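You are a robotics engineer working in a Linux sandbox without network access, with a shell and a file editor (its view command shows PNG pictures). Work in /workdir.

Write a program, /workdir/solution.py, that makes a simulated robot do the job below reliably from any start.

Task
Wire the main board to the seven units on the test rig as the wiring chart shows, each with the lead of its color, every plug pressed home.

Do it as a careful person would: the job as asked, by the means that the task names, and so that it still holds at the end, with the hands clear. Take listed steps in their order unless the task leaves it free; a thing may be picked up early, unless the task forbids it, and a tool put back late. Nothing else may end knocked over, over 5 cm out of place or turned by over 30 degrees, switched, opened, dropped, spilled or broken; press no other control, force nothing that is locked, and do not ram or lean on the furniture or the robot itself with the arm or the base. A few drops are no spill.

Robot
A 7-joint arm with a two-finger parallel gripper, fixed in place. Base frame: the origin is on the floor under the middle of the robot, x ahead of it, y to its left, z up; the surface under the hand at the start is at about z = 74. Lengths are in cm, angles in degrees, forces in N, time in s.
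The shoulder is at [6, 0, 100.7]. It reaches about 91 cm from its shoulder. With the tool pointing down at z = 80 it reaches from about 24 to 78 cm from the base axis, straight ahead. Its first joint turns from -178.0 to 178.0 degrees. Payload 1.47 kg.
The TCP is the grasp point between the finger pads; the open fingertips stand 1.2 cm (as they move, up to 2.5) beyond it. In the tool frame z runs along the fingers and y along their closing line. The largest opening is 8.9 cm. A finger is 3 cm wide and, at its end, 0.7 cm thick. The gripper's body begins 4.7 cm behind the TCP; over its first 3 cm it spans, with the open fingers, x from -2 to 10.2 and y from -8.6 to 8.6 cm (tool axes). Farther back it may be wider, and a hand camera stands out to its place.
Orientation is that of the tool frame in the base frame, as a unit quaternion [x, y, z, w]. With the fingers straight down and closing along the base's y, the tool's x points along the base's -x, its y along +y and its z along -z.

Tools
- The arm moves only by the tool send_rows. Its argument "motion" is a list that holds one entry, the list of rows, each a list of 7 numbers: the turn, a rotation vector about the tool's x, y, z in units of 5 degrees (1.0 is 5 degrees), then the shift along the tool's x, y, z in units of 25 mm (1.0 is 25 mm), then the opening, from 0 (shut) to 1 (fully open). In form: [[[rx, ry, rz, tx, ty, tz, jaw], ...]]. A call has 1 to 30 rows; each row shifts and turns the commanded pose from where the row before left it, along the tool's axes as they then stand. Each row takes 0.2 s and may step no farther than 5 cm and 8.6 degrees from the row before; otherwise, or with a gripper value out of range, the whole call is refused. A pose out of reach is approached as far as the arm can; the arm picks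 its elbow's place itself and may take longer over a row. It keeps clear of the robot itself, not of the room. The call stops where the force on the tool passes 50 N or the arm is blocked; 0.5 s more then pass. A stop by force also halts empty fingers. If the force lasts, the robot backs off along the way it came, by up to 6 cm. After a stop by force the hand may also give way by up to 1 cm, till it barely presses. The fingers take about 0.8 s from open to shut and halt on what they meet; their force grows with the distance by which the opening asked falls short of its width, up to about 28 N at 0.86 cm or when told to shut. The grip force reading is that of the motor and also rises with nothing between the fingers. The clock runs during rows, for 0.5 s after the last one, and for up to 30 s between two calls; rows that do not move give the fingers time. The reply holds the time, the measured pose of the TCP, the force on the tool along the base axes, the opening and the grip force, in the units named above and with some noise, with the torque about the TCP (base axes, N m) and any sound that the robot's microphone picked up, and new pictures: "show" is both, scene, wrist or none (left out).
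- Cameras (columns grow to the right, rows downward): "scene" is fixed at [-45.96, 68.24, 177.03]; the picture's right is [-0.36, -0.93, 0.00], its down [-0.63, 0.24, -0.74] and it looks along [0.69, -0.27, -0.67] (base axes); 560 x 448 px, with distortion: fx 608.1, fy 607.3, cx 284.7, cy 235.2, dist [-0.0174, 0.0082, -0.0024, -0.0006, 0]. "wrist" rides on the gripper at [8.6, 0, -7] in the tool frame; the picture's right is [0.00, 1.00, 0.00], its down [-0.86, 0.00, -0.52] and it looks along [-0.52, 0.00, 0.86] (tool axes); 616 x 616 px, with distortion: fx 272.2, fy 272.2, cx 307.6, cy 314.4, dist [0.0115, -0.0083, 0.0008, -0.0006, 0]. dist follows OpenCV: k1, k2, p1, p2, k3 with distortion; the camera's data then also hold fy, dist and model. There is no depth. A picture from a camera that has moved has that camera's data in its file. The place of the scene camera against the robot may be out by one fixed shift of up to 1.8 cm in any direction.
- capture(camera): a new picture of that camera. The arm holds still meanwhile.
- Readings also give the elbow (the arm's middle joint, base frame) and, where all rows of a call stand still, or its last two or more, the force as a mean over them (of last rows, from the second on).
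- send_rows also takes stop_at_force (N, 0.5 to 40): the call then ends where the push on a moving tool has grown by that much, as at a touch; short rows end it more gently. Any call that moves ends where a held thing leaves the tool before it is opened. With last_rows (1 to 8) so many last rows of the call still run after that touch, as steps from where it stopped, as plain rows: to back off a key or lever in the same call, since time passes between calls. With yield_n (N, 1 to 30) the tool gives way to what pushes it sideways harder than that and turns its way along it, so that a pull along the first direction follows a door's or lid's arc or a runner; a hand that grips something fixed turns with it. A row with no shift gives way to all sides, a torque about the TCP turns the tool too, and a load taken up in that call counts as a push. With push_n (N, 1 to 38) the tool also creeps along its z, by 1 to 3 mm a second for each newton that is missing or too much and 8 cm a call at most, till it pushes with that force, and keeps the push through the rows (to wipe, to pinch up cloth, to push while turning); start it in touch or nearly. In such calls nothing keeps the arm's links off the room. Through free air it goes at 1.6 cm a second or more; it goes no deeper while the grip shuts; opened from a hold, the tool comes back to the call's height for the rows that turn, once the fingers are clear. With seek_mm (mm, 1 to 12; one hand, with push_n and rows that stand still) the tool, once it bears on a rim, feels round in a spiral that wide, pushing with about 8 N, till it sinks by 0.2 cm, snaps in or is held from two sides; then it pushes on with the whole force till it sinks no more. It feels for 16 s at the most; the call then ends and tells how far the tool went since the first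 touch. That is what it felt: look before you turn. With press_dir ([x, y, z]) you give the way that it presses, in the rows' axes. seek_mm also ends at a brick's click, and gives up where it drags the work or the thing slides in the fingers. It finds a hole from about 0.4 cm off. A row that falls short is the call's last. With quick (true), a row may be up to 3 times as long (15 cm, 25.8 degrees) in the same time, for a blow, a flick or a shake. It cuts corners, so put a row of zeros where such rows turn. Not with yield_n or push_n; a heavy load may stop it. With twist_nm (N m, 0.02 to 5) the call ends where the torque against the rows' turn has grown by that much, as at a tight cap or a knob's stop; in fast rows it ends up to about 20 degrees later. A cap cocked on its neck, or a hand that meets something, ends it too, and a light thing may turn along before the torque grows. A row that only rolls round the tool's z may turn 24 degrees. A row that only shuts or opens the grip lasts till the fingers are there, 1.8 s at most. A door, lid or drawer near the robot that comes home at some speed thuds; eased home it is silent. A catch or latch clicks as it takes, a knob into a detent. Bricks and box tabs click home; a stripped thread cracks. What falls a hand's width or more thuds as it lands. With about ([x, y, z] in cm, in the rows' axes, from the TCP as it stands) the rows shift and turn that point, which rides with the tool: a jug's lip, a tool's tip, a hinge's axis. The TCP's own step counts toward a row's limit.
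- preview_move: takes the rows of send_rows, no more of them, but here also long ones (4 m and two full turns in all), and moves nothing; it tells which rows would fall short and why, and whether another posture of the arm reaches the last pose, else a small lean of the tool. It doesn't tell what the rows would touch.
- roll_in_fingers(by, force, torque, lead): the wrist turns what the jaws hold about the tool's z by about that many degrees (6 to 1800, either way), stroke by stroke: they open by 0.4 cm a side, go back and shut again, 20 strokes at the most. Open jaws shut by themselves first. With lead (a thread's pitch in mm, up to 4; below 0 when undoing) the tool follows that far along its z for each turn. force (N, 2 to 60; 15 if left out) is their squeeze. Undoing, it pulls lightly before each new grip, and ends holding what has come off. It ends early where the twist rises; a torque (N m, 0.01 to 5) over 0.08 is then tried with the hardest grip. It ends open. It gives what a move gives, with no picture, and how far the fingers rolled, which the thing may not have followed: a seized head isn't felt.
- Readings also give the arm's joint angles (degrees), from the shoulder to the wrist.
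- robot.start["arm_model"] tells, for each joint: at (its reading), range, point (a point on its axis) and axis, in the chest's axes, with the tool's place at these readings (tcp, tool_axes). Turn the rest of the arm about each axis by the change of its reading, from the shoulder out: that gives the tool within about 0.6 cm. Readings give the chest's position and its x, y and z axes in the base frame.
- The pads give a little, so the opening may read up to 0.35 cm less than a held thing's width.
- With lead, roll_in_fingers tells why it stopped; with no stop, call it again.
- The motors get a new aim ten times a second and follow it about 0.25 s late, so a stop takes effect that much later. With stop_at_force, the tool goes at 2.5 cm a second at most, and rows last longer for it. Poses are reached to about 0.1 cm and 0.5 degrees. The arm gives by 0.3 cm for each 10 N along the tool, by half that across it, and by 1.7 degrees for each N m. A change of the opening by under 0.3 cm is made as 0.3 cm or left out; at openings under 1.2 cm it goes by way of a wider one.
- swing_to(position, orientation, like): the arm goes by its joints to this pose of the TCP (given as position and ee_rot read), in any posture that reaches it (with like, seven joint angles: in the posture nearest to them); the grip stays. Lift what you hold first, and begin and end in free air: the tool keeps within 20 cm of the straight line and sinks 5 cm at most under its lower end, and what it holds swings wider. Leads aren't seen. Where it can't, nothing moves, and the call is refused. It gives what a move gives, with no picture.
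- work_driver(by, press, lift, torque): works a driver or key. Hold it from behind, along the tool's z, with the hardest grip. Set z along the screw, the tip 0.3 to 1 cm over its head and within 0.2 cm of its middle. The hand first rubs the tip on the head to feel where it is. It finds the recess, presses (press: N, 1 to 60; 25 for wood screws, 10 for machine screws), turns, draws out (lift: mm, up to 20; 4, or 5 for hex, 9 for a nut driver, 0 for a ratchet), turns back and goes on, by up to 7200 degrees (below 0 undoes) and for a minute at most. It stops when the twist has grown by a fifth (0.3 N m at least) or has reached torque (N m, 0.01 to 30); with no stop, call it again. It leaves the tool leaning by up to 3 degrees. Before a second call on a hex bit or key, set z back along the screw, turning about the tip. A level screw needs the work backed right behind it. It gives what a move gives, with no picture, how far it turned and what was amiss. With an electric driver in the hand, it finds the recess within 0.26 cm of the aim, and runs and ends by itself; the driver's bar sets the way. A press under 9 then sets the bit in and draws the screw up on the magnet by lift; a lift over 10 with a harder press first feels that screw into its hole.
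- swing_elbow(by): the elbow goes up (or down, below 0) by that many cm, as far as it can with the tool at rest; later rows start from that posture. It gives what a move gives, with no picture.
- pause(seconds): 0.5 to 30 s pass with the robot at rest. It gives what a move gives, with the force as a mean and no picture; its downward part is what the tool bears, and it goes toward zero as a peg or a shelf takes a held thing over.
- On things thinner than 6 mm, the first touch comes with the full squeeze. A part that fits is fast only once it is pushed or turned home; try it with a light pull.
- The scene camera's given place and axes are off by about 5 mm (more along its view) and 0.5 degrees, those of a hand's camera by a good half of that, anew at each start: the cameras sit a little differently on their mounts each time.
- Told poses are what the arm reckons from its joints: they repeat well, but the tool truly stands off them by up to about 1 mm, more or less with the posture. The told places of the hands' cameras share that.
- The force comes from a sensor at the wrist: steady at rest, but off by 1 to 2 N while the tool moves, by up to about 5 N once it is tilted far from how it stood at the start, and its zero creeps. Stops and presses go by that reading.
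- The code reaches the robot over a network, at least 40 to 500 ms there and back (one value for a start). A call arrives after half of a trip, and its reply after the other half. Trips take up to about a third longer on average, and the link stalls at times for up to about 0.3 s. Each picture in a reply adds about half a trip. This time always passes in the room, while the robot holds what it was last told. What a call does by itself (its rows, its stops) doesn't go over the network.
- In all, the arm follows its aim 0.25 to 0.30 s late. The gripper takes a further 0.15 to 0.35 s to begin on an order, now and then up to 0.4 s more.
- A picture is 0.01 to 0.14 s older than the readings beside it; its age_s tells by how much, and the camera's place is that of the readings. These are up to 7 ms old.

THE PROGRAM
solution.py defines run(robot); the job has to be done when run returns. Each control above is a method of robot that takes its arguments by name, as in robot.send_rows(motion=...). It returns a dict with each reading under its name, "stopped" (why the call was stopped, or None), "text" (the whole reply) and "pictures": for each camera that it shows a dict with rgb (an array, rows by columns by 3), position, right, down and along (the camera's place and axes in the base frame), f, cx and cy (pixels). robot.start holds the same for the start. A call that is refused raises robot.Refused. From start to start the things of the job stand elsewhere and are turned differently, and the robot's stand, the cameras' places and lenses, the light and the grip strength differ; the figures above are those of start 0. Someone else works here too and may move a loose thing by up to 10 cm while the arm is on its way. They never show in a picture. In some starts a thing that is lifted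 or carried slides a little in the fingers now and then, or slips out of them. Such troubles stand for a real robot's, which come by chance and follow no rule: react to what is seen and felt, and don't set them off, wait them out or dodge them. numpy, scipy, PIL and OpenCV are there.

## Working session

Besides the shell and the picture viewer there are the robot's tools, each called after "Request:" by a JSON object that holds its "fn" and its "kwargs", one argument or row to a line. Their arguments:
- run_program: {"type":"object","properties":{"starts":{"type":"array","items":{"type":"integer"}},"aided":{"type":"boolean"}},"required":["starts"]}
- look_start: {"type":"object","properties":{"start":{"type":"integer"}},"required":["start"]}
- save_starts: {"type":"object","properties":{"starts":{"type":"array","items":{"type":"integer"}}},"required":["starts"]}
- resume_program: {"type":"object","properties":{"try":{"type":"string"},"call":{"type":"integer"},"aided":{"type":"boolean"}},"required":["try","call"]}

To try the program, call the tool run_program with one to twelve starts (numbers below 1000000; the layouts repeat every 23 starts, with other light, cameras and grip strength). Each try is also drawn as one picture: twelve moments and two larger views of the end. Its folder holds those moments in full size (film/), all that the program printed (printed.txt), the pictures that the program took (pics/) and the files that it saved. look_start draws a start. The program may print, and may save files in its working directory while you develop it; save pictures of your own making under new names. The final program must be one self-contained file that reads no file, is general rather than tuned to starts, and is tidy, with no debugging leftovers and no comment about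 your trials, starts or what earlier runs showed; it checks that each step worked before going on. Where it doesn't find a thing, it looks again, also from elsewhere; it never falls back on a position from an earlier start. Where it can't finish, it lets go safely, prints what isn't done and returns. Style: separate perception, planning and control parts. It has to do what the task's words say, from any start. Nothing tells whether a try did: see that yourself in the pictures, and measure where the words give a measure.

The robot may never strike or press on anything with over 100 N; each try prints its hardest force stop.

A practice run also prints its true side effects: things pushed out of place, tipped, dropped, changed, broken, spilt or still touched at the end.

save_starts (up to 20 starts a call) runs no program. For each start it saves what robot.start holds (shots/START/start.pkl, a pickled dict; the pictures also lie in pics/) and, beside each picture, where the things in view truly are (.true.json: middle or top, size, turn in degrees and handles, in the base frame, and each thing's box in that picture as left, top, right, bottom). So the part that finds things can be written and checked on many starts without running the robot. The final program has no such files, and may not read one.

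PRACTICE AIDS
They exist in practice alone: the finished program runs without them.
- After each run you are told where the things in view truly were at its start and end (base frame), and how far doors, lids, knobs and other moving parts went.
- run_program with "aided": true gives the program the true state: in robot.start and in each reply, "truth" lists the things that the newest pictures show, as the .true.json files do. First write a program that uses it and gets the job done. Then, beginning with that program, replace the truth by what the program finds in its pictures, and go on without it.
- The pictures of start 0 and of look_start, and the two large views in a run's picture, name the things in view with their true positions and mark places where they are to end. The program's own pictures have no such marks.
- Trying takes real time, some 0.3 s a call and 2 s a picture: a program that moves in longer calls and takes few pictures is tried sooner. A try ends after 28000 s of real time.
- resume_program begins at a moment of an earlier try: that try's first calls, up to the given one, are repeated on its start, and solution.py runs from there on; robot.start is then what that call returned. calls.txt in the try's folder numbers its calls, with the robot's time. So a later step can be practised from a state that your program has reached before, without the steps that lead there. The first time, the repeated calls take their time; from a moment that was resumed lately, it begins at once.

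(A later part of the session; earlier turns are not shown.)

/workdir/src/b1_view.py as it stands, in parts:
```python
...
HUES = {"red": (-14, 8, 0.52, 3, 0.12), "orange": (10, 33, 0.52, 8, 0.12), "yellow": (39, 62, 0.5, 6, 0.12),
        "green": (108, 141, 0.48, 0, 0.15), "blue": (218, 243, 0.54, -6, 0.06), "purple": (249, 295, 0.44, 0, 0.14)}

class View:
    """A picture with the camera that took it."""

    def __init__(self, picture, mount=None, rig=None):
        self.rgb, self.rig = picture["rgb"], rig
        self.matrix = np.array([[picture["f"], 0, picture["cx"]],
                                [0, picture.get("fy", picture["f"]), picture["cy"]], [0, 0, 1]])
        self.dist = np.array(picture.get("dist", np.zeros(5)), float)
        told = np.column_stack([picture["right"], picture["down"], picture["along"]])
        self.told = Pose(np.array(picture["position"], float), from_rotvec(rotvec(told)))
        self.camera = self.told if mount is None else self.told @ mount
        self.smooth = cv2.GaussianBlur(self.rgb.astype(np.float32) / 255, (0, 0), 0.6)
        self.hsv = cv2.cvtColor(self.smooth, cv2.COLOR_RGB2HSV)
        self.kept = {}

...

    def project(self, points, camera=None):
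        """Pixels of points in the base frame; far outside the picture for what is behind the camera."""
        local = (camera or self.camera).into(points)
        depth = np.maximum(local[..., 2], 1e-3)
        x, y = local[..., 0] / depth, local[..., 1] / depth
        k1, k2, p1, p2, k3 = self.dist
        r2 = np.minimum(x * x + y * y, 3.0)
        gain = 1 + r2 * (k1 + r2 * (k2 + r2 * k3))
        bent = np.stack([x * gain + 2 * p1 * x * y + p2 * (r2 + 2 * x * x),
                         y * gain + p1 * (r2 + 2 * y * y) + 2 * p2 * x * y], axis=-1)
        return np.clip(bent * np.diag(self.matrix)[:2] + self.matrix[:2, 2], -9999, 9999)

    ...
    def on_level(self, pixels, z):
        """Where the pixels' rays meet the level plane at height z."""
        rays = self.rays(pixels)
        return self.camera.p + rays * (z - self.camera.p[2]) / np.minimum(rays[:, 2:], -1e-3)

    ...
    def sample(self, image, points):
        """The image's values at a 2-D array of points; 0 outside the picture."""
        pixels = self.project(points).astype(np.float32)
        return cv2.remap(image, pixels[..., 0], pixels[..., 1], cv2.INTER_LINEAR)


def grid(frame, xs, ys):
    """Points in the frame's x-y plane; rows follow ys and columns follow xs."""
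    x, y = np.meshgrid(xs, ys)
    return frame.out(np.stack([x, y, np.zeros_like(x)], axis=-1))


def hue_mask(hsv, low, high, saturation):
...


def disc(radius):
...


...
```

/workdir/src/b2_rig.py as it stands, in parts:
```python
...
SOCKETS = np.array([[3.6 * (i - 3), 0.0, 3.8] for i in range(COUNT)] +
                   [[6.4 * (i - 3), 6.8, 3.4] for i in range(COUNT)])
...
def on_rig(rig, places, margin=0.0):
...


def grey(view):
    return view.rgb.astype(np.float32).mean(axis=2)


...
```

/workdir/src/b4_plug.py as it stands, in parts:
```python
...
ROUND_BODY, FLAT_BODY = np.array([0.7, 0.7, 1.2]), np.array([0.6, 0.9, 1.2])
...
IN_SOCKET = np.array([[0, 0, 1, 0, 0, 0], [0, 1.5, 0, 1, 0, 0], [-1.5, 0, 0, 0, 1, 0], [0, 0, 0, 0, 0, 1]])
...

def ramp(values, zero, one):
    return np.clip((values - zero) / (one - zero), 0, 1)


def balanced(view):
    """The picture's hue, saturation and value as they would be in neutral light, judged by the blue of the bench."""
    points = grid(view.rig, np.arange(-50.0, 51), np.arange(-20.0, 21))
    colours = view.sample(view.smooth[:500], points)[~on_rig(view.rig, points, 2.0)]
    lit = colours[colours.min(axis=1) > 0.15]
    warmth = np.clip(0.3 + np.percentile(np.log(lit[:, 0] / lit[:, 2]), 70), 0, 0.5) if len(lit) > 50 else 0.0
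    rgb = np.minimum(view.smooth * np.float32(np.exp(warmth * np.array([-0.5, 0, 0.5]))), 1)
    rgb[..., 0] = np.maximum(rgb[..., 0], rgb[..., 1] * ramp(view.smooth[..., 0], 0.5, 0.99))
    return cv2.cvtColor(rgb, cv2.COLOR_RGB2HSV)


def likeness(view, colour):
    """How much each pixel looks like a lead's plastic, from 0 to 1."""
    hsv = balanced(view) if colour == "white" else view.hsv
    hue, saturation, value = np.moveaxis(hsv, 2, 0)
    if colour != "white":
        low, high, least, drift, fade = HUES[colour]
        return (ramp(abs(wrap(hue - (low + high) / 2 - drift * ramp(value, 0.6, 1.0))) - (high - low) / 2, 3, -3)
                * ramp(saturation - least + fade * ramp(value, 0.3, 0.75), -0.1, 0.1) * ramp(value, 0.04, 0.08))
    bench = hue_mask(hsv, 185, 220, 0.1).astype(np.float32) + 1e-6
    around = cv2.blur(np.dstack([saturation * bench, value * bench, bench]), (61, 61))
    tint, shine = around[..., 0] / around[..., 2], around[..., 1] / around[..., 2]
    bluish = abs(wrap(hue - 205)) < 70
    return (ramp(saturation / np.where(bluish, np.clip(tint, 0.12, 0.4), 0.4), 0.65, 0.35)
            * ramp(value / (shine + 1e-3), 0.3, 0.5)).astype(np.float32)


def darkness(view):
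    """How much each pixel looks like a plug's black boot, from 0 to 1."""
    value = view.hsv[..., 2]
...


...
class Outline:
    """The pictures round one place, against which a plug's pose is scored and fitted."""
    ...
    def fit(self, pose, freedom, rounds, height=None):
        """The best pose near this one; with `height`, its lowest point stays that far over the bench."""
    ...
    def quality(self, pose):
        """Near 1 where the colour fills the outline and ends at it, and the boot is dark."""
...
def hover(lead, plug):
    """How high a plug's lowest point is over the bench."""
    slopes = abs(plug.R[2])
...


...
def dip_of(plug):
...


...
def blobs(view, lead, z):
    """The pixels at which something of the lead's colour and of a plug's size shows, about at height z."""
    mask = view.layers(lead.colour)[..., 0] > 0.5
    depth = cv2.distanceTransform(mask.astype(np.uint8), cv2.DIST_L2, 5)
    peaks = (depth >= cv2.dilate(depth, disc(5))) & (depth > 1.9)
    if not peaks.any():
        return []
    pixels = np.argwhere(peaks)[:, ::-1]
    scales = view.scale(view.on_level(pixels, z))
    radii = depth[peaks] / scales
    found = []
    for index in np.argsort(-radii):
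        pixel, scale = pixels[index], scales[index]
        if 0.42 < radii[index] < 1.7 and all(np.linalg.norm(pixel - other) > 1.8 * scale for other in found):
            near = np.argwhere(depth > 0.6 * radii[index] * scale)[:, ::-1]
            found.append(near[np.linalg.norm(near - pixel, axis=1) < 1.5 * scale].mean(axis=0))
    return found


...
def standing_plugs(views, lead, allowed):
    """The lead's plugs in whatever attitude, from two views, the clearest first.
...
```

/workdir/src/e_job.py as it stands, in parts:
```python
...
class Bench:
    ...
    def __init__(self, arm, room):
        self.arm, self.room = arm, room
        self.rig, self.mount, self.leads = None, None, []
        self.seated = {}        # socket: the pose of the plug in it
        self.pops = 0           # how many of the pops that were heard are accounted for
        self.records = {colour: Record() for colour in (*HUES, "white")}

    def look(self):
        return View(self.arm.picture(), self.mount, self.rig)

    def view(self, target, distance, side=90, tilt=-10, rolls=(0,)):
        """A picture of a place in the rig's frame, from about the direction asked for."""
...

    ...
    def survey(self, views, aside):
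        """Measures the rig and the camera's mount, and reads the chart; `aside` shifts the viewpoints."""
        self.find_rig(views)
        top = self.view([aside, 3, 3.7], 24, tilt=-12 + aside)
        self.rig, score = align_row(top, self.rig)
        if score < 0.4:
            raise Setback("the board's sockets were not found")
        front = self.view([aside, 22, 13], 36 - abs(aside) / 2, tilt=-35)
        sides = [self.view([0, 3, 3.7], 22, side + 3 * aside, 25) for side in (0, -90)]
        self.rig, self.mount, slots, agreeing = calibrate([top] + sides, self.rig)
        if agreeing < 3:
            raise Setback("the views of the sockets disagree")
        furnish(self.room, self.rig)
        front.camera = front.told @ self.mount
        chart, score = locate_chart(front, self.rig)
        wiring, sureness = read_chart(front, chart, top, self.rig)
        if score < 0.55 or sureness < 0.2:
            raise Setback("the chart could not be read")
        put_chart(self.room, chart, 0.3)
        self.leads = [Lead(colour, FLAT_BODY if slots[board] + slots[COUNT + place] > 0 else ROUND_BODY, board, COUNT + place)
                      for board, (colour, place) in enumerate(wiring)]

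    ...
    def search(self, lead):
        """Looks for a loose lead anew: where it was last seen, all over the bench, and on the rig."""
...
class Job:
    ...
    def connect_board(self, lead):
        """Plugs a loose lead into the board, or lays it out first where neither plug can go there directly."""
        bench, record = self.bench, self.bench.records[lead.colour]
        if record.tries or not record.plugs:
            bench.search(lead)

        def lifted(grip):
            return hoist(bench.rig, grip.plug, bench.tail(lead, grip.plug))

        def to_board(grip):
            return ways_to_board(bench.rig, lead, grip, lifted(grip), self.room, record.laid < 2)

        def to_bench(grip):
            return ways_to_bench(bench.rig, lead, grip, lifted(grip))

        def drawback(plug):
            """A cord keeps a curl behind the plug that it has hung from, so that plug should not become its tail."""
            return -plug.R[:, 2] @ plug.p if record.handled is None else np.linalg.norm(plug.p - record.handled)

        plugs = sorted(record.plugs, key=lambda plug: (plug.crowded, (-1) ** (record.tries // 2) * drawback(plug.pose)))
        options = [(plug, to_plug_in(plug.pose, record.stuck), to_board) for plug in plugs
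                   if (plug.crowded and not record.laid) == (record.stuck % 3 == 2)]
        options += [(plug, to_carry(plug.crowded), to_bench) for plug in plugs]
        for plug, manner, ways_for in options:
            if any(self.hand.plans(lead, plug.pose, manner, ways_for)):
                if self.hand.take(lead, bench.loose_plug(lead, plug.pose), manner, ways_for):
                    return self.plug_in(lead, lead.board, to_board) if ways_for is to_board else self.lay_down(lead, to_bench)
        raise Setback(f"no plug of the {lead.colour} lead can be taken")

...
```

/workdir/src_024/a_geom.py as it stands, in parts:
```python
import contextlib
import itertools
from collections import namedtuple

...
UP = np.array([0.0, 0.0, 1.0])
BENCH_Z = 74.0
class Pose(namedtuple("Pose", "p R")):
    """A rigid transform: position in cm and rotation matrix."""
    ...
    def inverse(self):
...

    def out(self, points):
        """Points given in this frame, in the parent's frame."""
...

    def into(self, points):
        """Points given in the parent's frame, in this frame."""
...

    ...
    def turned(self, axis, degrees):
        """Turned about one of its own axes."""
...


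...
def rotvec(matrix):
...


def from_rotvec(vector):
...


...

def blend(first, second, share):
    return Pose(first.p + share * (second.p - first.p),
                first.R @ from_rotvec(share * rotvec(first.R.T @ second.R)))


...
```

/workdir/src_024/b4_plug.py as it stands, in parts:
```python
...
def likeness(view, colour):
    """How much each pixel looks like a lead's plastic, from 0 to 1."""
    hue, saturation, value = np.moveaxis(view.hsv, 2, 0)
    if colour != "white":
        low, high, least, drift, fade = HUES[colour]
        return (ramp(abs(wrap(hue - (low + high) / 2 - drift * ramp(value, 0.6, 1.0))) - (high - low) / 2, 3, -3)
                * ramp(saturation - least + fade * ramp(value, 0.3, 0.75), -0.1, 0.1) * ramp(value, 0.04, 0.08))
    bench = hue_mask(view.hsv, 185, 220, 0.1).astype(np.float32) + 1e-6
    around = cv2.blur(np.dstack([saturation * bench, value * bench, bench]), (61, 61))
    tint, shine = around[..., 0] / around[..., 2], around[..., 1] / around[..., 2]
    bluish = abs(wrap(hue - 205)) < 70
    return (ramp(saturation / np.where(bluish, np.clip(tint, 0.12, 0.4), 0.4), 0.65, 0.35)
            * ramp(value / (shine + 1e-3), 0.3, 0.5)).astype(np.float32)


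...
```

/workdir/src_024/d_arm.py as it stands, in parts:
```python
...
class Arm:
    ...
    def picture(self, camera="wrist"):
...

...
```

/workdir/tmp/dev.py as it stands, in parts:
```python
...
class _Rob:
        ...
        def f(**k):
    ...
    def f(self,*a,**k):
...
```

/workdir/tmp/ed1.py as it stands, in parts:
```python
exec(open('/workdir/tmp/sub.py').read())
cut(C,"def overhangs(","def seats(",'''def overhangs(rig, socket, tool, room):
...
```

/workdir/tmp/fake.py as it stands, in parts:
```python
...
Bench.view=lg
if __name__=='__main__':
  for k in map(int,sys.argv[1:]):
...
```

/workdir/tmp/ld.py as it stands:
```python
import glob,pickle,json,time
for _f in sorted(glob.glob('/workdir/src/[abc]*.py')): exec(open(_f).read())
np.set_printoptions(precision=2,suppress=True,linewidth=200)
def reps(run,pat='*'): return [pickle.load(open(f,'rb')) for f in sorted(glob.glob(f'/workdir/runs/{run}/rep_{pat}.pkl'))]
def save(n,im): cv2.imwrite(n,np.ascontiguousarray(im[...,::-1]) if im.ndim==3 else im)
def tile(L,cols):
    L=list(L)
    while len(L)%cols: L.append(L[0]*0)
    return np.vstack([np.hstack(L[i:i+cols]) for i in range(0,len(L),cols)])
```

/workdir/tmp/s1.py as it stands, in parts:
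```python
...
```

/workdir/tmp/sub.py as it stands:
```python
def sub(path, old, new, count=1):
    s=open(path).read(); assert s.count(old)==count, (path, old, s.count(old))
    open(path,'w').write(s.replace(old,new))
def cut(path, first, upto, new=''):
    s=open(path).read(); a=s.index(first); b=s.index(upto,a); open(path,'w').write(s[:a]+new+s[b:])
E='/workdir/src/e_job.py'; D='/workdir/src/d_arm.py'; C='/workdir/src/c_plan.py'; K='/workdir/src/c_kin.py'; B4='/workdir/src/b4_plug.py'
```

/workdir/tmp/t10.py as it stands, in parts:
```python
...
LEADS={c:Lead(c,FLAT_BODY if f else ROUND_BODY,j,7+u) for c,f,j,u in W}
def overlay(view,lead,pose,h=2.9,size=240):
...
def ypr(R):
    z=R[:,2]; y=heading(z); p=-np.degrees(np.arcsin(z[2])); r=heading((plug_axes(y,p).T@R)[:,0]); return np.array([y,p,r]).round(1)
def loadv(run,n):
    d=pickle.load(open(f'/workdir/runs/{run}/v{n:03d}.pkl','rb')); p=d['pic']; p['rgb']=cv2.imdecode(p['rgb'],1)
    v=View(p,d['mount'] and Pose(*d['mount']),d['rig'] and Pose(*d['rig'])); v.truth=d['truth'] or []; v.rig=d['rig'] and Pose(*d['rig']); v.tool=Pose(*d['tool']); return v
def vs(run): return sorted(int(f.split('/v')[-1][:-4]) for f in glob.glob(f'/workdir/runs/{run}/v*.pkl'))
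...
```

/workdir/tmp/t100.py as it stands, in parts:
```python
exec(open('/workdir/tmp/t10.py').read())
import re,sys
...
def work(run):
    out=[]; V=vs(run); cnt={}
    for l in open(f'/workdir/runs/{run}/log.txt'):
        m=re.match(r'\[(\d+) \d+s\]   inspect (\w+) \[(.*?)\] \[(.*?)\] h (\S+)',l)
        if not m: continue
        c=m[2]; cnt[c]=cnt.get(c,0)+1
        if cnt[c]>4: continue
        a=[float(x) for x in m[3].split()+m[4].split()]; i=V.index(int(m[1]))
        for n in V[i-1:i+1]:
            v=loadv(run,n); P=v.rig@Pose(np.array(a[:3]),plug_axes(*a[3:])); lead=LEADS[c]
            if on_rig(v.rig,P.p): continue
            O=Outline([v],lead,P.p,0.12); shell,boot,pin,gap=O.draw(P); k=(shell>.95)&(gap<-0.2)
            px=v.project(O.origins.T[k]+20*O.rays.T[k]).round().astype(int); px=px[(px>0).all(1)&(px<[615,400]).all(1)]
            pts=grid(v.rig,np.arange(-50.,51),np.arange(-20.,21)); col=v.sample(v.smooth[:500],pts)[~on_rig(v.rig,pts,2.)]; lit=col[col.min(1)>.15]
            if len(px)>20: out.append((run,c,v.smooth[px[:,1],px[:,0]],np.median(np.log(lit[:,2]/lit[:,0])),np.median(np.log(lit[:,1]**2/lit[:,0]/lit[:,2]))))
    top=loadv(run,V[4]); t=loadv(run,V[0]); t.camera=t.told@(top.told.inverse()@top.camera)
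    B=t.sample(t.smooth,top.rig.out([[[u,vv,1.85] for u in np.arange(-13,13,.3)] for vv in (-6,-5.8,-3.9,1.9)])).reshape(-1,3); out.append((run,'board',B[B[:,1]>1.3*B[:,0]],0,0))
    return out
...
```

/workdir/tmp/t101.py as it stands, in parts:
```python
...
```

```bash
cd /workdir && python - <<'E'
exec(open('/workdir/tmp/sub.py').read())
B1='/workdir/src/b1_view.py'; B2='/workdir/src/b2_rig.py'; B3='/workdir/src/b3_chart.py'
cut(B4,'def balanced(view):','    if colour != "white":','''def likeness(view, colour):
    """How much each pixel looks like a lead's plastic, from 0 to 1."""
    hue, saturation, value = np.moveaxis(view.hsv, 2, 0)
''')
sub(B4,'bench = hue_mask(hsv, 185','bench = hue_mask(view.hsv, 185')
sub(B4,'''        low, high, least, drift, fade = HUES[colour]
''','''        low, high, least, drift, fade = HUES[colour]
        if colour == "green":       # its shaded faces have the hue of the main board
            high = high + 20 * view.plain
''')
cut(B1,'    def __init__(self, picture','    def project(','''    def __init__(self, picture, mount=None, rig=None, gains=1.0):
        self.rgb, self.rig = picture["rgb"], rig
        self.matrix = np.array([[picture["f"], 0, picture["cx"]],
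                                [0, picture.get("fy", picture["f"]), picture["cy"]], [0, 0, 1]])
        self.dist = np.array(picture.get("dist", np.zeros(5)), float)
        told = np.column_stack([picture["right"], picture["down"], picture["along"]])
        self.told = Pose(np.array(picture["position"], float), from_rotvec(rotvec(told)))
        self.camera = self.told if mount is None else self.told @ mount
        self.hsv = cv2.cvtColor(cv2.GaussianBlur(balanced(self.rgb, gains), (0, 0), 0.6), cv2.COLOR_RGB2HSV)
        self.kept = {}

    @functools.cached_property
    def plain(self):
        """An image that is 1 where the camera looks past the rig."""
        rows, cols = np.indices(self.rgb.shape[:2])[:, ::2, ::2]
        places = self.on_level(np.column_stack([cols.ravel(), rows.ravel()]), BENCH_Z + 0.4)
        return cv2.resize(np.float32(~on_rig(self.rig, places)).reshape(rows.shape), self.rgb.shape[1::-1])

    def layers(self, colour):
        """An image of four layers: likeness to a lead's colour, darkness, not hidden by the hand, not before the rig."""
        if colour not in self.kept:
            clear = np.indices(self.rgb.shape[:2])[0] < HAND_ROW
            self.kept[colour] = np.float32(np.dstack([likeness(self, colour) * clear, darkness(self), clear, self.plain]))
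        return self.kept[colour]

''')
sub(B1,'''

class View:''','''BENCH_TINT = np.array([0.79, 1.0, 1.16])    # the bench top's red, green and blue in neutral light
HAND_ROW = 520                              # the gripper's body fills the hand camera's picture from this row on


def balanced(rgb, gains):
    """The picture with its colour cast taken out; what is overexposed stays white."""
    rgb = rgb / 255
    return np.float32(np.maximum(np.minimum(rgb * gains, 1), rgb[..., 1:2] * ramp(rgb, 0.5, 1.0)))


class View:''')
sub(B4,'''def ramp(values, zero, one):
    return np.clip((values - zero) / (one - zero), 0, 1)


''','')
sub('/workdir/src/a_geom.py','''def blend(''','''def ramp(values, zero, one):
    return np.clip((values - zero) / (one - zero), 0, 1)


def blend(''')
sub('/workdir/src/a_geom.py','import itertools\n','import functools\nimport itertools\n')
sub(B2,'''def grey(view):''','''def colour_gains(views, rig):
    """The factors for red, green and blue that give the bench round the rig its usual tint."""
    points = grid(rig, np.arange(-45.0, 46), np.arange(-17.0, 15))
    colours = np.vstack([view.sample(np.float32(view.rgb[:HAND_ROW]), points)[~on_rig(rig, points, 2)] for view in views])
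    lit = colours[(colours.min(axis=1) > 35) & (colours.max(axis=1) < 250)]
    return np.clip(BENCH_TINT / np.median(lit / lit[:, 1:2], axis=0), 0.75, 1.3) if len(lit) > 100 else 1.0


def grey(view):''')
sub(E,'self.rig, self.mount, self.leads = None, None, []','self.rig, self.mount, self.gains, self.leads = None, None, 1.0, []')
sub(E,'self.mount, self.rig)','self.mount, self.rig, self.gains)')
sub(E,'''        front.camera = front.told @ self.mount
''','''        front.camera, self.gains = front.told @ self.mount, colour_gains([top] + sides, self.rig)
''')
sub('/workdir/tmp/t10.py',"def loadv(run,n):",'''_G={}
def gains_of(run):
    if run not in _G:
        _G[run]=1.0; V=vs(run); w=loadv(run,V[4]); views=[loadv(run,V[i]) for i in (0,2,3)]
        for v in views: v.camera=v.told@(w.told.inverse()@w.camera)
        _G[run]=colour_gains(views,w.rig)
    return _G[run]
def loadv(run,n):''')
sub('/workdir/tmp/t10.py',"d['rig'] and Pose(*d['rig'])); v.truth","d['rig'] and Pose(*d['rig']),gains_of(run)); v.truth")
E
sed -i 's/v.smooth\[px/cv2.GaussianBlur(balanced(v.rgb,gains_of(run)),(0,0),.6)[px/; s/v.smooth\[:500\]/np.float32(v.rgb[:500]\/255)/; s/t.smooth/balanced(t.rgb,gains_of(run))/' tmp/t100.py; python tmp/t100.py && python tmp/t101.py; python - <<'E'
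exec(open('/workdir/tmp/t10.py').read())
print([(k,gains_of(f'024_start{k}')) for k in range(46,58)])
E
```

```text
limits {'red': (-14, 8, 0.52), 'orange': (10, 33, 0.52), 'yellow': (39, 62, 0.5), 'green': (108, 141, 0.48), 'blue': (218, 243, 0.54), 'purple': (249, 295, 0.44)}
24_52 0.10 +0.11  |  -0   2   4 s0.79 |  16  25  28 s0.78 |  50  56  61 s0.65 | 124 130 133 s0.55 | 224 226 227 s0.70 | 264 269 271 s0.64 | 132 140 144 s0.28
22_30 0.24 +0.11                                                           | 124 129 132 s0.57                                       | 132 141 145 s0.29
22_25 0.24 +0.08  |  -1   2   3 s0.56 |  14  24  25 s0.71 |  53  58  60 s0.65 | 128 132 136 s0.39 | 221 225 233 s0.65 | 255 267 271 s0.57 | 143 145 147 s0.29
21_11 0.27 +0.09  |   0   2   3 s0.66 |  16  24  25 s0.81 |  50  54  55 s0.69 | 130 132 139 s0.48 | 223 225 228 s0.71 | 262 268 271 s0.48 | 142 145 147 s0.29
21_10 0.29 +0.10  |  -1   2   3 s0.67 |  14  24  26 s0.69 |  49  56  61 s0.36 | 127 131 133 s0.50 | 223 225 228 s0.59 | 263 269 271 s0.46 | 139 144 148 s0.30
24_46 0.31 +0.05  |   1   2   3 s0.64 |  16  20  25 s0.84 |  50  52  56 s0.72 | 128 130 133 s0.68 | 224 226 231 s0.62 | 260 270 271 s0.63 | 137 143 154 s0.29
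22_26 0.31 +0.10  |  -1   2   3 s0.59 |  19  25  36 s0.49 |  51  55  60 s0.66 | 128 131 134 s0.44 | 223 225 227 s0.56 | 260 268 270 s0.61 | 139 145 148 s0.27
24_48 0.32 +0.11  |  -1   2   3 s0.61 |  15  23  31 s0.72 |  50  53  56 s0.65 | 128 131 136 s0.47 | 222 224 231 s0.71 | 261 266 268 s0.58 | 139 144 147 s0.29
21_1  0.33 +0.11  |  -0   2   3 s0.79 |  13  21  26 s0.76 |  48  51  53 s0.73 | 127 129 132 s0.41 | 224 225 232 s0.71 | 259 270 272 s0.57 | 142 145 152 s0.29
21_4  0.33 +0.16  |  -1   2   3 s0.41 |  20  28  33 s0.49 |  49  54  58 s0.58 | 131 133 138 s0.53 | 223 224 231 s0.63 | 262 268 272 s0.38 | 144 146 148 s0.28
22_28 0.34 +0.11  |   0   2   3 s0.75 |  16  21  25 s0.81 |  48  51  53 s0.76 | 124 129 132 s0.42 | 225 226 227 s0.71 | 265 270 272 s0.56 | 133 143 151 s0.30
22_23 0.35 +0.07  |  -1   2   2 s0.72 |  16  20  28 s0.52 |  49  52  60 s0.60 | 129 131 137 s0.65 | 222 226 232 s0.53 | 256 270 271 s0.52 | 142 145 149 s0.31
24_51 0.35 +0.10  |  -0   2   2 s0.72 |  13  22  27 s0.78 |  47  51  53 s0.65 | 129 132 136 s0.54 | 223 225 228 s0.70 | 259 269 270 s0.59 | 142 145 147 s0.28
21_7  0.35 +0.09  |  -1   2   3 s0.57 |  16  21  27 s0.77 |  48  53  57 s0.63 | 128 131 139 s0.48 | 225 225 227 s0.56 | 263 269 270 s0.56 | 140 144 147 s0.27
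22_29 0.38 +0.09  |  -1   2   3 s0.77 |  16  23  26 s0.72 |  47  51  52 s0.74 | 130 132 138 s0.51 | 223 225 229 s0.67 | 260 268 271 s0.59 | 143 145 147 s0.30
24_54 0.38 +0.09  |  -0   2   3 s0.55 |  16  22  25 s0.77 |  48  51  52 s0.72 | 130 132 136 s0.49 | 223 225 227 s0.58 | 264 269 271 s0.50 | 141 145 148 s0.28
24_49 0.38 +0.04  |  -1   2   2 s0.76 |  17  21  23 s0.84 |  47  51  52 s0.73 | 127 130 134 s0.58 | 224 226 230 s0.73 | 264 270 271 s0.59 | 140 144 148 s0.33
24_55 0.39 +0.07  |  -1   2   2 s0.48 |  15  22  28 s0.74 |  51  53  54 s0.66 | 129 132 136 s0.51 | 222 225 233 s0.70 | 263 269 271 s0.53 | 146 147 152 s0.28
21_5  0.40 +0.04  |  -0   1   2 s0.54 |  10  21  26 s0.61 |  46  52  53 s0.69 | 126 132 136 s0.70 | 223 225 228 s0.65 | 260 270 271 s0.52 | 145 147 153 s0.30
21_9  0.40 +0.10                                                           | 131 132 137 s0.50                    | 264 269 271 s0.58 | 143 146 153 s0.34
21_0  0.40 +0.11  |  -2   2   2 s0.79                    |  48  52  53 s0.74 | 128 131 136 s0.60                    | 266 270 271 s0.58 | 140 144 153 s0.28
24_50 0.41 +0.04  |  -3   1   2 s0.74 |  16  22  28 s0.71 |  49  52  53 s0.57 | 126 132 136 s0.48 | 222 225 234 s0.69 | 265 270 276 s0.28 | 143 147 152 s0.31
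21_8  0.41 +0.13  |  -0   2   2 s0.57 |  10  20  25 s0.79 |  46  50  51 s0.74 | 126 129 132 s0.41 | 223 225 231 s0.52 | 263 270 271 s0.54 | 144 145 147 s0.28
24_47 0.42 +0.05  |  -1   2   2 s0.75 |  15  24  28 s0.75 |  50  54  55 s0.65 | 131 133 138 s0.57 | 221 225 233 s0.73 | 262 269 272 s0.62 | 146 147 153 s0.31
22_31 0.43 +0.07  |   0   1   2 s0.70 |  14  20  26 s0.79 |  48  50  52 s0.69 | 128 130 135 s0.45 | 223 224 227 s0.70 | 268 270 271 s0.54 | 146 148 154 s0.32
21_2  0.43 +0.12  |  -1   1   2 s0.68 |  12  22  28 s0.74 |  49  52  54 s0.70 | 130 132 137 s0.47 | 221 225 233 s0.48 | 256 269 272 s0.58 | 146 148 154 s0.30
22_32 0.45 +0.14  |  -2   2   2 s0.79 |  15  21  27 s0.68 |  49  51  52 s0.52 | 129 131 133 s0.45 | 223 225 233 s0.55 | 264 269 272 s0.47 | 142 146 148 s0.30
24_56 0.46 +0.09  |  -1   1   2 s0.68 |  13  22  28 s0.74 |  50  51  52 s0.47 | 132 133 140 s0.65 | 222 225 227 s0.81 | 264 269 271 s0.53 | 145 147 152 s0.29
21_3  0.47 +0.09  |  -1   1   2 s0.70 |  13  20  24 s0.81 |  45  50  52 s0.64 | 130 131 135 s0.52 | 224 225 232 s0.62 | 264 270 272 s0.49 | 144 147 149 s0.29
22_34 0.47 +0.09  |  -0   1   2 s0.80 |  13  21  26 s0.72 |  48  50  51 s0.74 | 128 132 137 s0.51 | 223 225 229 s0.64 | 262 269 270 s0.55 | 146 148 151 s0.29
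22_33 0.49 +0.04  |  -1   1   3 s0.73 |  14  20  23 s0.80 |  47  50  52 s0.75 | 130 132 135 s0.71 | 223 225 228 s0.73 | 265 270 272 s0.59 | 144 147 155 s0.28
22_24 0.49 +0.08  |  -0   2   2 s0.80                    |  46  48  50 s0.74 | 130 132 135 s0.47                    | 261 269 271 s0.59 | 145 147 151 s0.27
21_6  0.51 +0.08  |  -0   1   3 s0.62 |  12  20  24 s0.76 |  48  50  52 s0.76 | 130 132 139 s0.65 | 223 225 228 s0.69 | 264 270 271 s0.57 | 145 147 152 s0.27
24_53 0.54 +0.04  |  -1   1   2 s0.75 |  15  19  23 s0.78 |  47  51  52 s0.74 | 130 131 133 s0.58 | 224 225 229 s0.71 | 262 271 272 s0.66 | 146 148 153 s0.30
24_57 0.54 +0.01                                        |  47  48  50 s0.67 | 130 132 135 s0.59                    | 262 269 272 s0.53 | 147 148 152 s0.28
22_27 0.58 +0.04                                        |  46  49  50 s0.73 | 127 132 137 s0.60                    | 262 269 270 s0.57 | 143 148 154 s0.30
[(46, array([0.95, 1.  , 1.02])), (47, array([1.01, 1.  , 0.96])), (48, array([0.98, 1.  , 1.04])), (49, array([0.97, 1.  , 0.98])), (50, array([0.99, 1.  , 0.96])), (51, array([0.99, 1.  , 1.02])), (52, array([0.87, 1.  , 1.17])), (53, array([1.05, 1.  , 0.9 ])), (54, array([1.  , 1.  , 1.01])), (55, array([1.  , 1.  , 0.99])), (56, array([1.04, 1.  , 0.96])), (57, array([1.03, 1.  , 0.89]))]
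```

```bash
cd /workdir && python - <<'E'
exec(open('/workdir/tmp/sub.py').read())
sub(B4,'''    mask = view.layers(lead.colour)[..., 0] > 0.5
    depth = cv2.distanceTransform(mask.astype(np.uint8), cv2.DIST_L2, 5)
''','''    shown, dark = np.moveaxis(np.uint8(view.layers(lead.colour)[..., :2] > [0.5, 0.2]), 2, 0)
    boots = dark & cv2.morphologyEx(shown, cv2.MORPH_CLOSE, disc(6)) & (view.plain > 0.5)
    depth = cv2.distanceTransform(shown | boots, cv2.DIST_L2, 5)
''')
sub('/workdir/src/b1_view.py','(108, 141, 0.48','(112, 140, 0.48')
E
cat > tmp/t103.py <<'E'
exec(open('/workdir/tmp/t10.py').read())
run='024_start57'; lead=LEADS['green']; L=[]
for a,b in ((271,273),(278,280),(406,408),(413,415),(422,424),(536,538),(543,545)):
    views=[loadv(run,a),loadv(run,b)]; rig=views[0].rig
    F=standing_plugs(views,lead,lambda p,v:rig.into(p)[1]<-5)
    print(a,[(rig.into(f.p),ypr(rig.R.T@f.R),round(hover(lead,f),2),round(Outline(views,lead,f.p,.09).quality(f),2)) for f in F])
    if F: L+=[overlay(v,lead,F[0],h=4,size=230) for v in views]
save('/workdir/tmp/a.png',tile(L,6))
E
python tmp/t103.py
```

```text
271 [(array([ -7.03, -11.53,   2.12]), array([-25.2,  85.3, 101. ]), np.float64(0.0), 0.9)]
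278 [(array([ -7.25, -11.72,   2.12]), array([49.9, 83.4,  1.8]), np.float64(0.0), 0.93)]
406 [(array([ -7.18, -11.68,   2.11]), array([ 32.3,  82.5, 153.8]), np.float64(0.0), 0.91)]
413 [(array([ -7.24, -11.66,   2.09]), array([51.8, 79.2, -9.6]), np.float64(0.0), 0.91)]
422 [(array([ -7.16, -11.67,   2.12]), array([ 33.4,  84.7, 149.4]), np.float64(0.0), 0.92)]
536 [(array([ -5.98, -10.9 ,   2.  ]), array([ 54. ,  69.6, 176.9]), np.float64(0.0), 0.89)]
543 [(array([ -6.17, -11.2 ,   1.97]), array([58.2, 67.4, -2.2]), np.float64(0.0), 0.94)]
```

View /workdir/tmp/a.png

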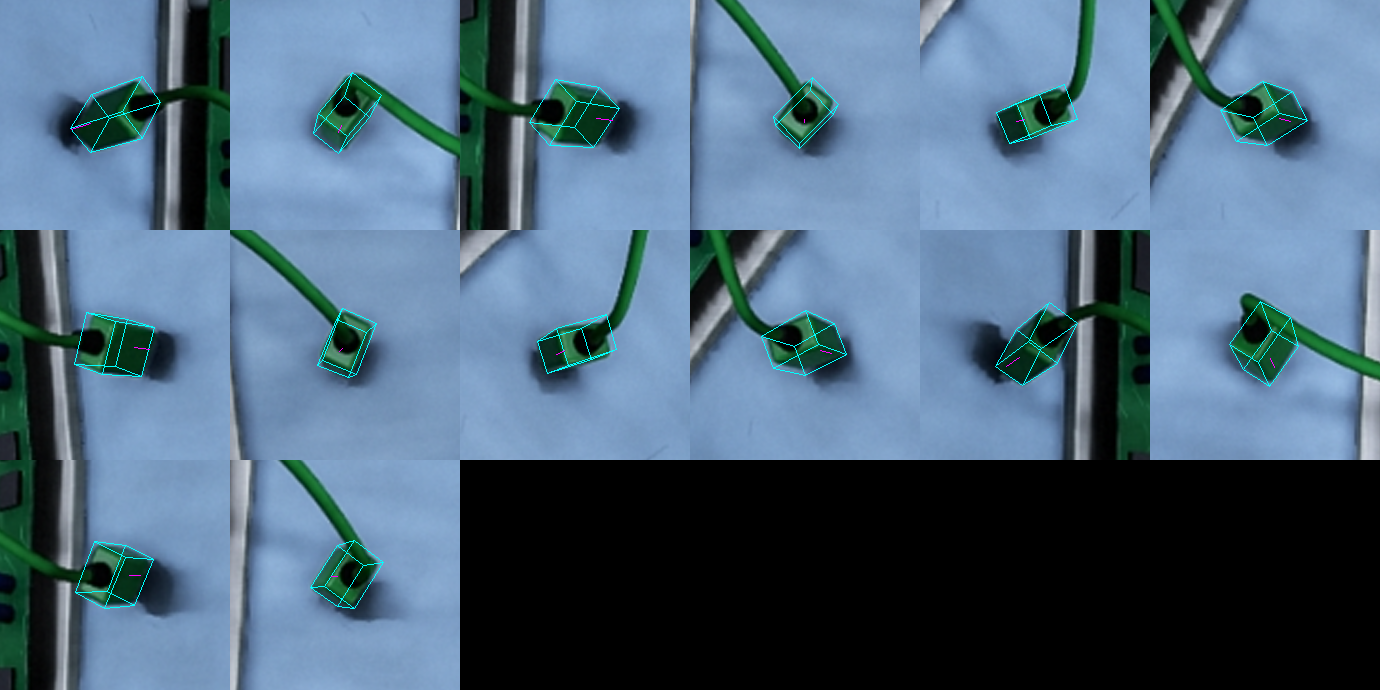

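```bash
cd /workdir && python - <<'E'
exec(open('/workdir/tmp/sub.py').read())
sub(E,'''        plugs = sorted(record.plugs, key=lambda plug: (plug.crowded, (-1) ** (record.tries // 2) * drawback(plug.pose)))
''','''        rounds = (record.tries - bool(record.laid)) // 2
        plugs = sorted(record.plugs, key=lambda plug: (plug.crowded, (-1) ** rounds * drawback(plug.pose)))
''')
E
for s in 46 47 49 50 53 54 55 56; do grep "check" runs/024_start$s/log.txt | cut -c1-200; done; grep -n "==\|HOOK\|HOME\|carried\|heard" runs/024_start55/log.txt | cut -c1-150 | sed -n 18,75p
```

```text
[709 1357s] check blJ 0.8(0.1) blU 0.8(0.0) reJ 0.9(0.0) reU 0.7(0.0) puJ 0.9(0.0) puU 0.7(0.1) yeJ 0.8(0.0) yeU 0.4(0.0) whJ 0.5(0.0) whU 0.2(0.0) grJ 0.8 grU 0.8 orJ 0.9 orU 0.8 | out []
[646 1182s] check blJ 0.9(0.0) blU 0.8(0.0) reJ 0.9(0.0) reU 0.7(0.0) puJ 0.8(0.1) puU 0.6(0.0) yeJ 0.7(0.0) yeU 0.4(0.0) whJ 0.4(0.1) whU 0.4(0.0) grJ 0.8 grU 0.8 orJ 0.8 orU 0.7 | out []
[618 1221s] check blJ 0.9(0.0) blU 0.6(0.0) reJ 0.9(0.0) reU 0.5(0.0) puJ 0.9(0.0) puU 0.6(0.1) yeJ 0.9(0.0) yeU 0.5(0.0) whJ 0.5(0.1) whU 0.5(0.0) grJ 0.7 grU 0.8 orJ 0.6 orU 0.6 | out []
[887 1714s] check blJ 0.9(0.0) blU 0.8(0.0) reJ 0.9(0.0) reU 0.6(0.0) puJ 0.8(0.1) puU 0.6(0.1) yeJ 0.9(0.0) yeU 0.3(0.0) whJ 0.5(0.1) whU 0.4(0.0) grJ 0.8 grU 0.6 orJ 0.9 orU 0.7 | out []
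[684 1280s] check blJ 0.8(0.0) blU 0.8(0.0) reJ 0.9(0.0) reU 0.5(0.2) puJ 0.9(0.0) puU 0.7(0.1) yeJ 0.9(0.0) yeU 0.4(0.0) whJ 0.5(0.0) whU 0.5(0.0) grJ 0.8 grU 0.7 orJ 0.9 orU 0.8 | out []
[642 1212s] check blJ 0.8(0.0) blU 0.8(0.0) reJ 0.8(0.0) reU 0.6(0.0) puJ 0.8(0.0) puU 0.4(0.1) yeJ 0.8(0.0) yeU 0.2(0.0) whJ 0.4(0.1) whU 0.2(0.0) grJ 0.7 grU 0.7 orJ 0.8 orU 0.4 | out []
[722 1348s] check blJ 0.8(0.0) blU 0.7(0.0) reJ 0.8(0.0) reU 0.6(0.0) puJ 0.8(0.1) puU 0.6(0.1) yeJ 0.7(0.0) yeU 0.4(0.0) whJ 0.4(0.3) whU 0.4(0.1) grJ 0.7 grU 0.7 orJ 0.8 orU 0.7 | out []
[794 1507s] check blJ 0.8(0.0) blU 0.7(0.0) reJ 0.8(0.0) reU 0.5(0.0) puJ 0.8(0.1) puU 0.7(0.0) yeJ 0.8(0.0) yeU 0.5(0.0) whJ 0.4(0.0) whU 0.4(0.0) grJ 0.8 grU 0.8 orJ 0.8 orU 0.5 | out []
46:[241 470s]   carried side 180 w 1.8 | err [ 0.    0.01 -0.02] dpitch -1
48:[258 499s]   HOME off [ 0.01 -0.01 -0.08]
49:[263 510s] == connect_other_end purple
52:[280 543s]   carried side -90 w 1.19 | err [ 0.03  0.05 -0.11] dpitch -1
54:[298 572s]   HOME off [-0.02  0.1  -0.09]
56:[307 592s] == connect_board yellow
59:[324 632s]   carried side 240 w 1.4 | err [-0.09  0.04  0.05] dpitch -2
61:[342 662s]   HOME off [ 0.06  0.02 -0.1 ]
62:[347 673s] == connect_other_end yellow
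65:[363 704s]   carried side -90 w 1.4 | err [-0.16  0.05 -0.02] dpitch -5
67:[383 737s]   HOME off [-0.07  0.04  0.03]
68:[386 742s]   HOOK [-0.1  1.4 11.7] [ 3.19  3.11 -7.33] [ 0.35  0.5  -2.8 ]
69:[388 746s]   HOOK [-0.1 -0.8 10.1] [0.56 0.64 0.  ] [ 0.21  1.91 -1.5 ]
70:[390 749s]   HOOK [-0.1 -0.4 10.7] [ 3.65  3.54 -8.37] [-0.    1.13 -1.9 ]
71:[392 752s]   HOOK [-1.2  0.1 10. ] [ 2.08 -2.04  0.  ] [ 1.48  1.49 -1.6 ]
72:[394 754s]   HOOK [-0.4 -0.4 10.7] [ 3.59  3.49 -8.3 ] [ 0.21  1.49 -2.4 ]
73:[396 758s]   HOOK [ 2.7  0.2 10.1] [-0.46  0.64  0.14] [-0.57  0.85 -0.3 ]
74:[398 761s]   HOOK [ 1.9 -0.6 11.5] [ 3.38  3.3  -7.57] [ 0.21  0.78 -2.  ]
75:[400 765s]   HOOK [ 3.5  0.3 10.1] [-1.58  1.71  0.  ] [-2.19  0.63 -0.3 ]
77:[408 783s] == connect_board red
80:[421 805s]   > stopped in row 5: the held thing left the tool; the commanded pose is now the measured one heard None F [-0.4, 0.2, -2.6] w 0.0
83:[425 810s] == connect_board red
88:[447 853s]   carried side 180 w 1.4 | err [-0.    0.02  0.15] dpitch -2
90:[464 881s]   HOME off [ 0.01  0.02 -0.15]
91:[469 894s] == connect_other_end red
95:[487 929s]   carried side -60 w 1.4 | err [-0.1  0.  -0.2] dpitch -2
97:[506 960s]   HOME off [-0.07  0.04  0.11]
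99:[515 980s] == connect_board blue
102:[534 1020s]   carried side 210 w 1.4 | err [0.07 0.06 0.02] dpitch -7
105:[561 1061s]   HOME off [-0.27 -0.05 -0.14]
106:[566 1072s] == connect_other_end blue
109:[584 1108s]   carried side -90 w 1.44 | err [-0.07  0.09 -0.11] dpitch -4
113:[619 1162s]   HOME off [ 0.17 -0.03  0.13]
115:[628 1182s] == connect_board orange
118:[643 1212s]   carried side 0 w 1.4 
120:[661 1241s]   HOME off [ 0.   -0.02  0.01]
121:[665 1252s] == connect_other_end orange
124:[682 1285s]   carried side -90 w 1.4 
126:[700 1315s]   HOME off [0.09 0.02 0.15]
```

```bash
cd /workdir && cat > tmp/t104.py <<'E'
exec(open('/workdir/tmp/t10.py').read())
import sys
for a in sys.argv[1:]:
    run,col,k=a.split(':'); k=int(k); last=None; print(a)
    for n in vs(run)[4:]:
        d=pickle.load(open(f'/workdir/runs/{run}/v{n:03d}.pkl','rb')); rig=Pose(*d['rig']); seat=rig.out(SOCKETS[k]+[0,0,1.2])
        for t in d['truth'] or []:
            if t['name']==col+' plug' and np.linalg.norm(t['centre']-seat)<1.0:
                s=(tuple(t['centre']),t['tilt'])
                if s!=last: print('  ',n,rig.R.T@(t['centre']-seat),t['centre'][2],'tilt',t['tilt'],t.get('turn'))
                last=s
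E
python tmp/t104.py 024_start55:white:4 024_start53:red:7 024_start54:white:4 024_start50:purple:11; grep -n -A8 "connect_other_end red" runs/024_start53/log.txt | cut -c1-220
```

```text
024_start55:white:4
   85 [-0.16  0.01  0.04] 79.0 tilt 3 None
   95 [-0.16  0.01  0.04] 79.0 tilt 2 None
   138 [-0.16 -0.    0.04] 79.0 tilt 1 None
   179 [-0.09  0.06  0.04] 79.0 tilt 2 None
   307 [-0.04  0.04  0.04] 79.0 tilt 1 None
   328 [-0.04  0.04  0.04] 79.0 tilt 2 None
   363 [-0.03  0.04  0.04] 79.0 tilt 1 None
   367 [-0.03  0.04  0.04] 79.0 tilt 2 None
   408 [ 0.14 -0.39  0.34] 79.3 tilt 12 None
   451 [ 0.07 -0.32  0.34] 79.3 tilt 12 None
   538 [ 0.09 -0.32  0.34] 79.3 tilt 11 None
   581 [ 0.14 -0.22  0.34] 79.3 tilt 12 None
   584 [ 0.14 -0.22  0.34] 79.3 tilt 11 None
024_start53:red:7
   490 [0.07 0.07 0.39] 78.8 tilt 2 None
024_start54:white:4
   78 [-0.18 -0.01 -0.01] 79.0 tilt 3 None
   88 [-0.18 -0.01 -0.01] 79.0 tilt 2 None
   113 [-0.08  0.01 -0.01] 79.0 tilt 2 None
   162 [-0.08  0.01 -0.01] 79.0 tilt 1 None
   269 [-0.08 -0.01 -0.01] 79.0 tilt 0 None
   301 [-0.05 -0.01 -0.01] 79.0 tilt 1 None
   325 [ 0.05 -0.01 -0.01] 79.0 tilt 5 None
   346 [ 0.17 -0.    0.09] 79.1 tilt 5 None
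   357 [ 0.07 -0.    0.09] 79.1 tilt 5 None
   361 [ 0.07 -0.1   0.09] 79.1 tilt 4 None
   518 [0.01 0.02 0.09] 79.1 tilt 2 None
024_start50:purple:11
   549 [0.02 0.11 0.07] 78.7 tilt 4 None
75:[445 848s] == connect_other_end red
76-[451 857s]   inspect red [ 7.6 -9.2  1.4] [-96.  24.   3.] h 0.0 | err [-0.03 -0.05  0.09] dpitch -3
77-[461 877s]   grasped lean 54 w 1.4 open 3.0 tipx -0.98 width 1.45 N 24.3 | err [-0.14  0.04 -0.16] dpitch -3
78-[463 882s]   carried side -90 w 1.45 | err [-0.11  0.04 -0.09] dpitch -4
79-[482 912s]    press 1.34/0 1.16/3 1.05/6 0.99/9 0.96/14 0.93/17 0.83/19 0.78/22 0.51/19r-4 0.47/22 0.16/19snapr-4 0.16/25
80-[482 912s]   HOME off [-0.13  0.01 -0.19]
81-[490 929s] scan (36, 6) 
82-[490 929s] == connect_board blue
83-[496 938s]   inspect blue [-39.4  10.2   0.9] [86. -0. 90.] h 0.0 | err [ 0.27  0.   -0.01] dpitch 0
```

```bash
cd /workdir && grep -h " check " runs/02[0-4]_start*/log.txt | grep -o "[a-z][a-z][JU] -\?[0-9.]*(0\.[2-9])" | tr '\n' ' '; grep -c " check " runs/02[0-4]_start*/log.txt | grep -vc ":0"; cat > tmp/t105.py <<'E'
exec(open('/workdir/tmp/t10.py').read())
import re,sys
from multiprocessing import Pool
def fitted(views,lead,seat):
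    rough, fine = (Outline(views, lead, seat.p, pitch) for pitch in (0.2, 0.1))
    return fine.fit(min((rough.fit(seat.turned(UP, roll), IN_SOCKET, 3)
                         for roll in ((0,) if lead.body is FLAT_BODY else (0, 30, 60))), key=rough.cost), IN_SOCKET, 5),fine
def work(run):
    out=[]; V=vs(run)
    C=[int(l[1:].split()[0]) for l in open(f'/workdir/runs/{run}/log.txt') if '] check ' in l]
    if not C: return out
    i=V.index(C[-1]); views=[loadv(run,n) for n in V[i-4:i+1]]; d=pickle.load(open(f'/workdir/runs/{run}/v{V[i]:03d}.pkl','rb')); T=sum((v.truth for v in views),[])
    for lead in LEADS.values():
        for k in (lead.board,lead.unit):
            if k not in d['seated']: continue
            seat=Pose(*d['seated'][k]); seat=Pose(views[0].rig.out(SOCKETS[k]+UP*1.2),seat.R); P,fine=fitted(views,lead,seat)
            t=[t for t in T if t['name']==lead.colour+' plug' and np.linalg.norm(t['centre']-seat.p)<1.5]
            out.append((run,lead.colour,k,P.p[2]-seat.p[2],90-dip_of(P),*((t[0]['centre'][2]-(79 if k<7 else 78.6),t[0]['tilt']) if t else (np.nan,np.nan)),fine.quality(P),np.linalg.norm((P.out([0,0,-1.6])-seat.p)[:2])))
    return out
if __name__=='__main__':
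    runs=[f.split('/')[-2] for f in sorted(glob.glob('/workdir/runs/02[1-4]_start*/log.txt'))]
    with Pool(2) as p: R=sum(p.map(work,runs),[])
    pickle.dump(R,open('/workdir/tmp/proud.pkl','wb'))
    for c in LEADS:
        for u in (0,1):
            A=np.array([r[3:] for r in R if r[1]==c and r[2]//7==u]); print(c,'JU'[u],len(A),'rise',np.percentile(A[:,0],[0,10,50,90,100]),'tilt',np.percentile(A[:,1],[50,90,100]).round(),'true tilt',np.nanpercentile(A[:,3],[50,90,100]) if np.isfinite(A[:,3]).any() else '')
    for r in R:
        if r[5]>.15 or r[6]>7: print(r[:3],np.round(r[3:],2))
E
time python tmp/t105.py
```

```text
reU 0.5(0.2) whJ 0.4(0.3) 30
blue J 28 rise [-0.08 -0.03  0.07  0.17  0.28] tilt [5. 7. 9.] true tilt [3. 4. 4.]
blue U 28 rise [-0.29 -0.2  -0.08  0.03  0.1 ] tilt [2. 5. 5.] true tilt [2. 3. 4.]
red J 29 rise [-0.06 -0.02  0.09  0.17  0.28] tilt [3. 5. 6.] true tilt [2. 3. 3.]
red U 28 rise [-0.31 -0.22 -0.09  0.12  0.32] tilt [ 3.  7. 13.] true tilt [2. 3. 4.]
purple J 30 rise [-0.06  0.01  0.12  0.24  0.32] tilt [3. 6. 7.] true tilt [2. 4. 6.]
purple U 30 rise [-0.39 -0.26 -0.03  0.12  0.19] tilt [2. 5. 5.] true tilt [3. 5. 5.]
yellow J 29 rise [-0.15 -0.1  -0.01  0.1   0.13] tilt [3. 5. 7.] true tilt [2. 3. 4.]
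yellow U 29 rise [-0.34 -0.26 -0.05  0.16  0.28] tilt [ 4.  9. 12.] true tilt [ 3.  4. 50.]
white J 30 rise [-1.17 -0.22 -0.07  0.1   0.25] tilt [3. 6. 7.] true tilt [ 2.   5.2 11. ]
white U 29 rise [-0.2  -0.07  0.05  0.17  0.4 ] tilt [ 3.  5. 13.] true tilt [2. 5. 6.]
green J 30 rise [-0.05  0.02  0.1   0.25  0.35] tilt [ 4.  7. 10.] true tilt 
green U 28 rise [-0.33 -0.2  -0.08  0.07  0.31] tilt [ 3.  6. 14.] true tilt 
orange J 28 rise [-0.15 -0.1   0.    0.12  0.31] tilt [3. 5. 8.] true tilt 
orange U 28 rise [-0.18 -0.14 -0.02  0.13  0.24] tilt [3. 6. 8.] true tilt 
('021_start5', 'yellow', 10) [ 0.16 11.73  0.3  50.    0.28  0.63]
('024_start53', 'red', 7) [0.07 4.18 0.2  2.   0.54 0.23]
('024_start55', 'white', 4) [-0.54  6.28  0.3  11.    0.03  0.32]
real	0m35.505s
user	1m3.686s
sys	0m2.996s
```

```bash
cd /workdir && python - <<'E'
import glob,re,collections
tot=collections.Counter(); H=collections.defaultdict(list)
for f in sorted(glob.glob('/workdir/runs/02[1-4]_start*/log.txt')):
    cur=None;n=0;side=None;home=False
    for l in list(open(f))+['] == end x']:
        m=re.search(r'== (\w+) (\w+)',l)
        if m:
            if cur and home:
                tot[cur]+=1
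                if n: H[cur].append(f"{f.split('/')[-2][1:3]}_{f.split('/')[-2][9:]}:{n}@{side}")
            cur=m[2][:2]+('A' if m[1]=='connect_board' else 'B'); n=0; home=False
        if 'HOME' in l: home=True
        m=re.search(r'carried side (\S+)',l)
        if m: side=m[1]
        if 'HOOK' in l and home: n+=1
for k in tot: print(k,tot[k],H[k])
E
python tmp/s1.py tmp/a.png 3 0.8 024_start55:351,363,367,408,718,722
```

```text
grA 41 []
grB 31 ['22_25:3@180']
puA 38 []
puB 36 ['22_34:1@180']
whA 43 ['21_6:1@180']
whB 33 ['21_0:1@270', '21_11:1@180', '21_9:1@180']
yeA 32 []
yeB 32 ['22_24:9@-90', '24_55:8@-90']
reA 32 []
reB 30 []
blA 30 []
blB 30 ['21_4:1@-90', '21_7:1@-90', '22_28:1@-90', '24_54:1@-90']
orA 29 []
orB 30 ['21_11:3@-90', '22_31:12@-90', '22_33:2@-90', '24_52:3@-90', '24_54:2@-90']
```

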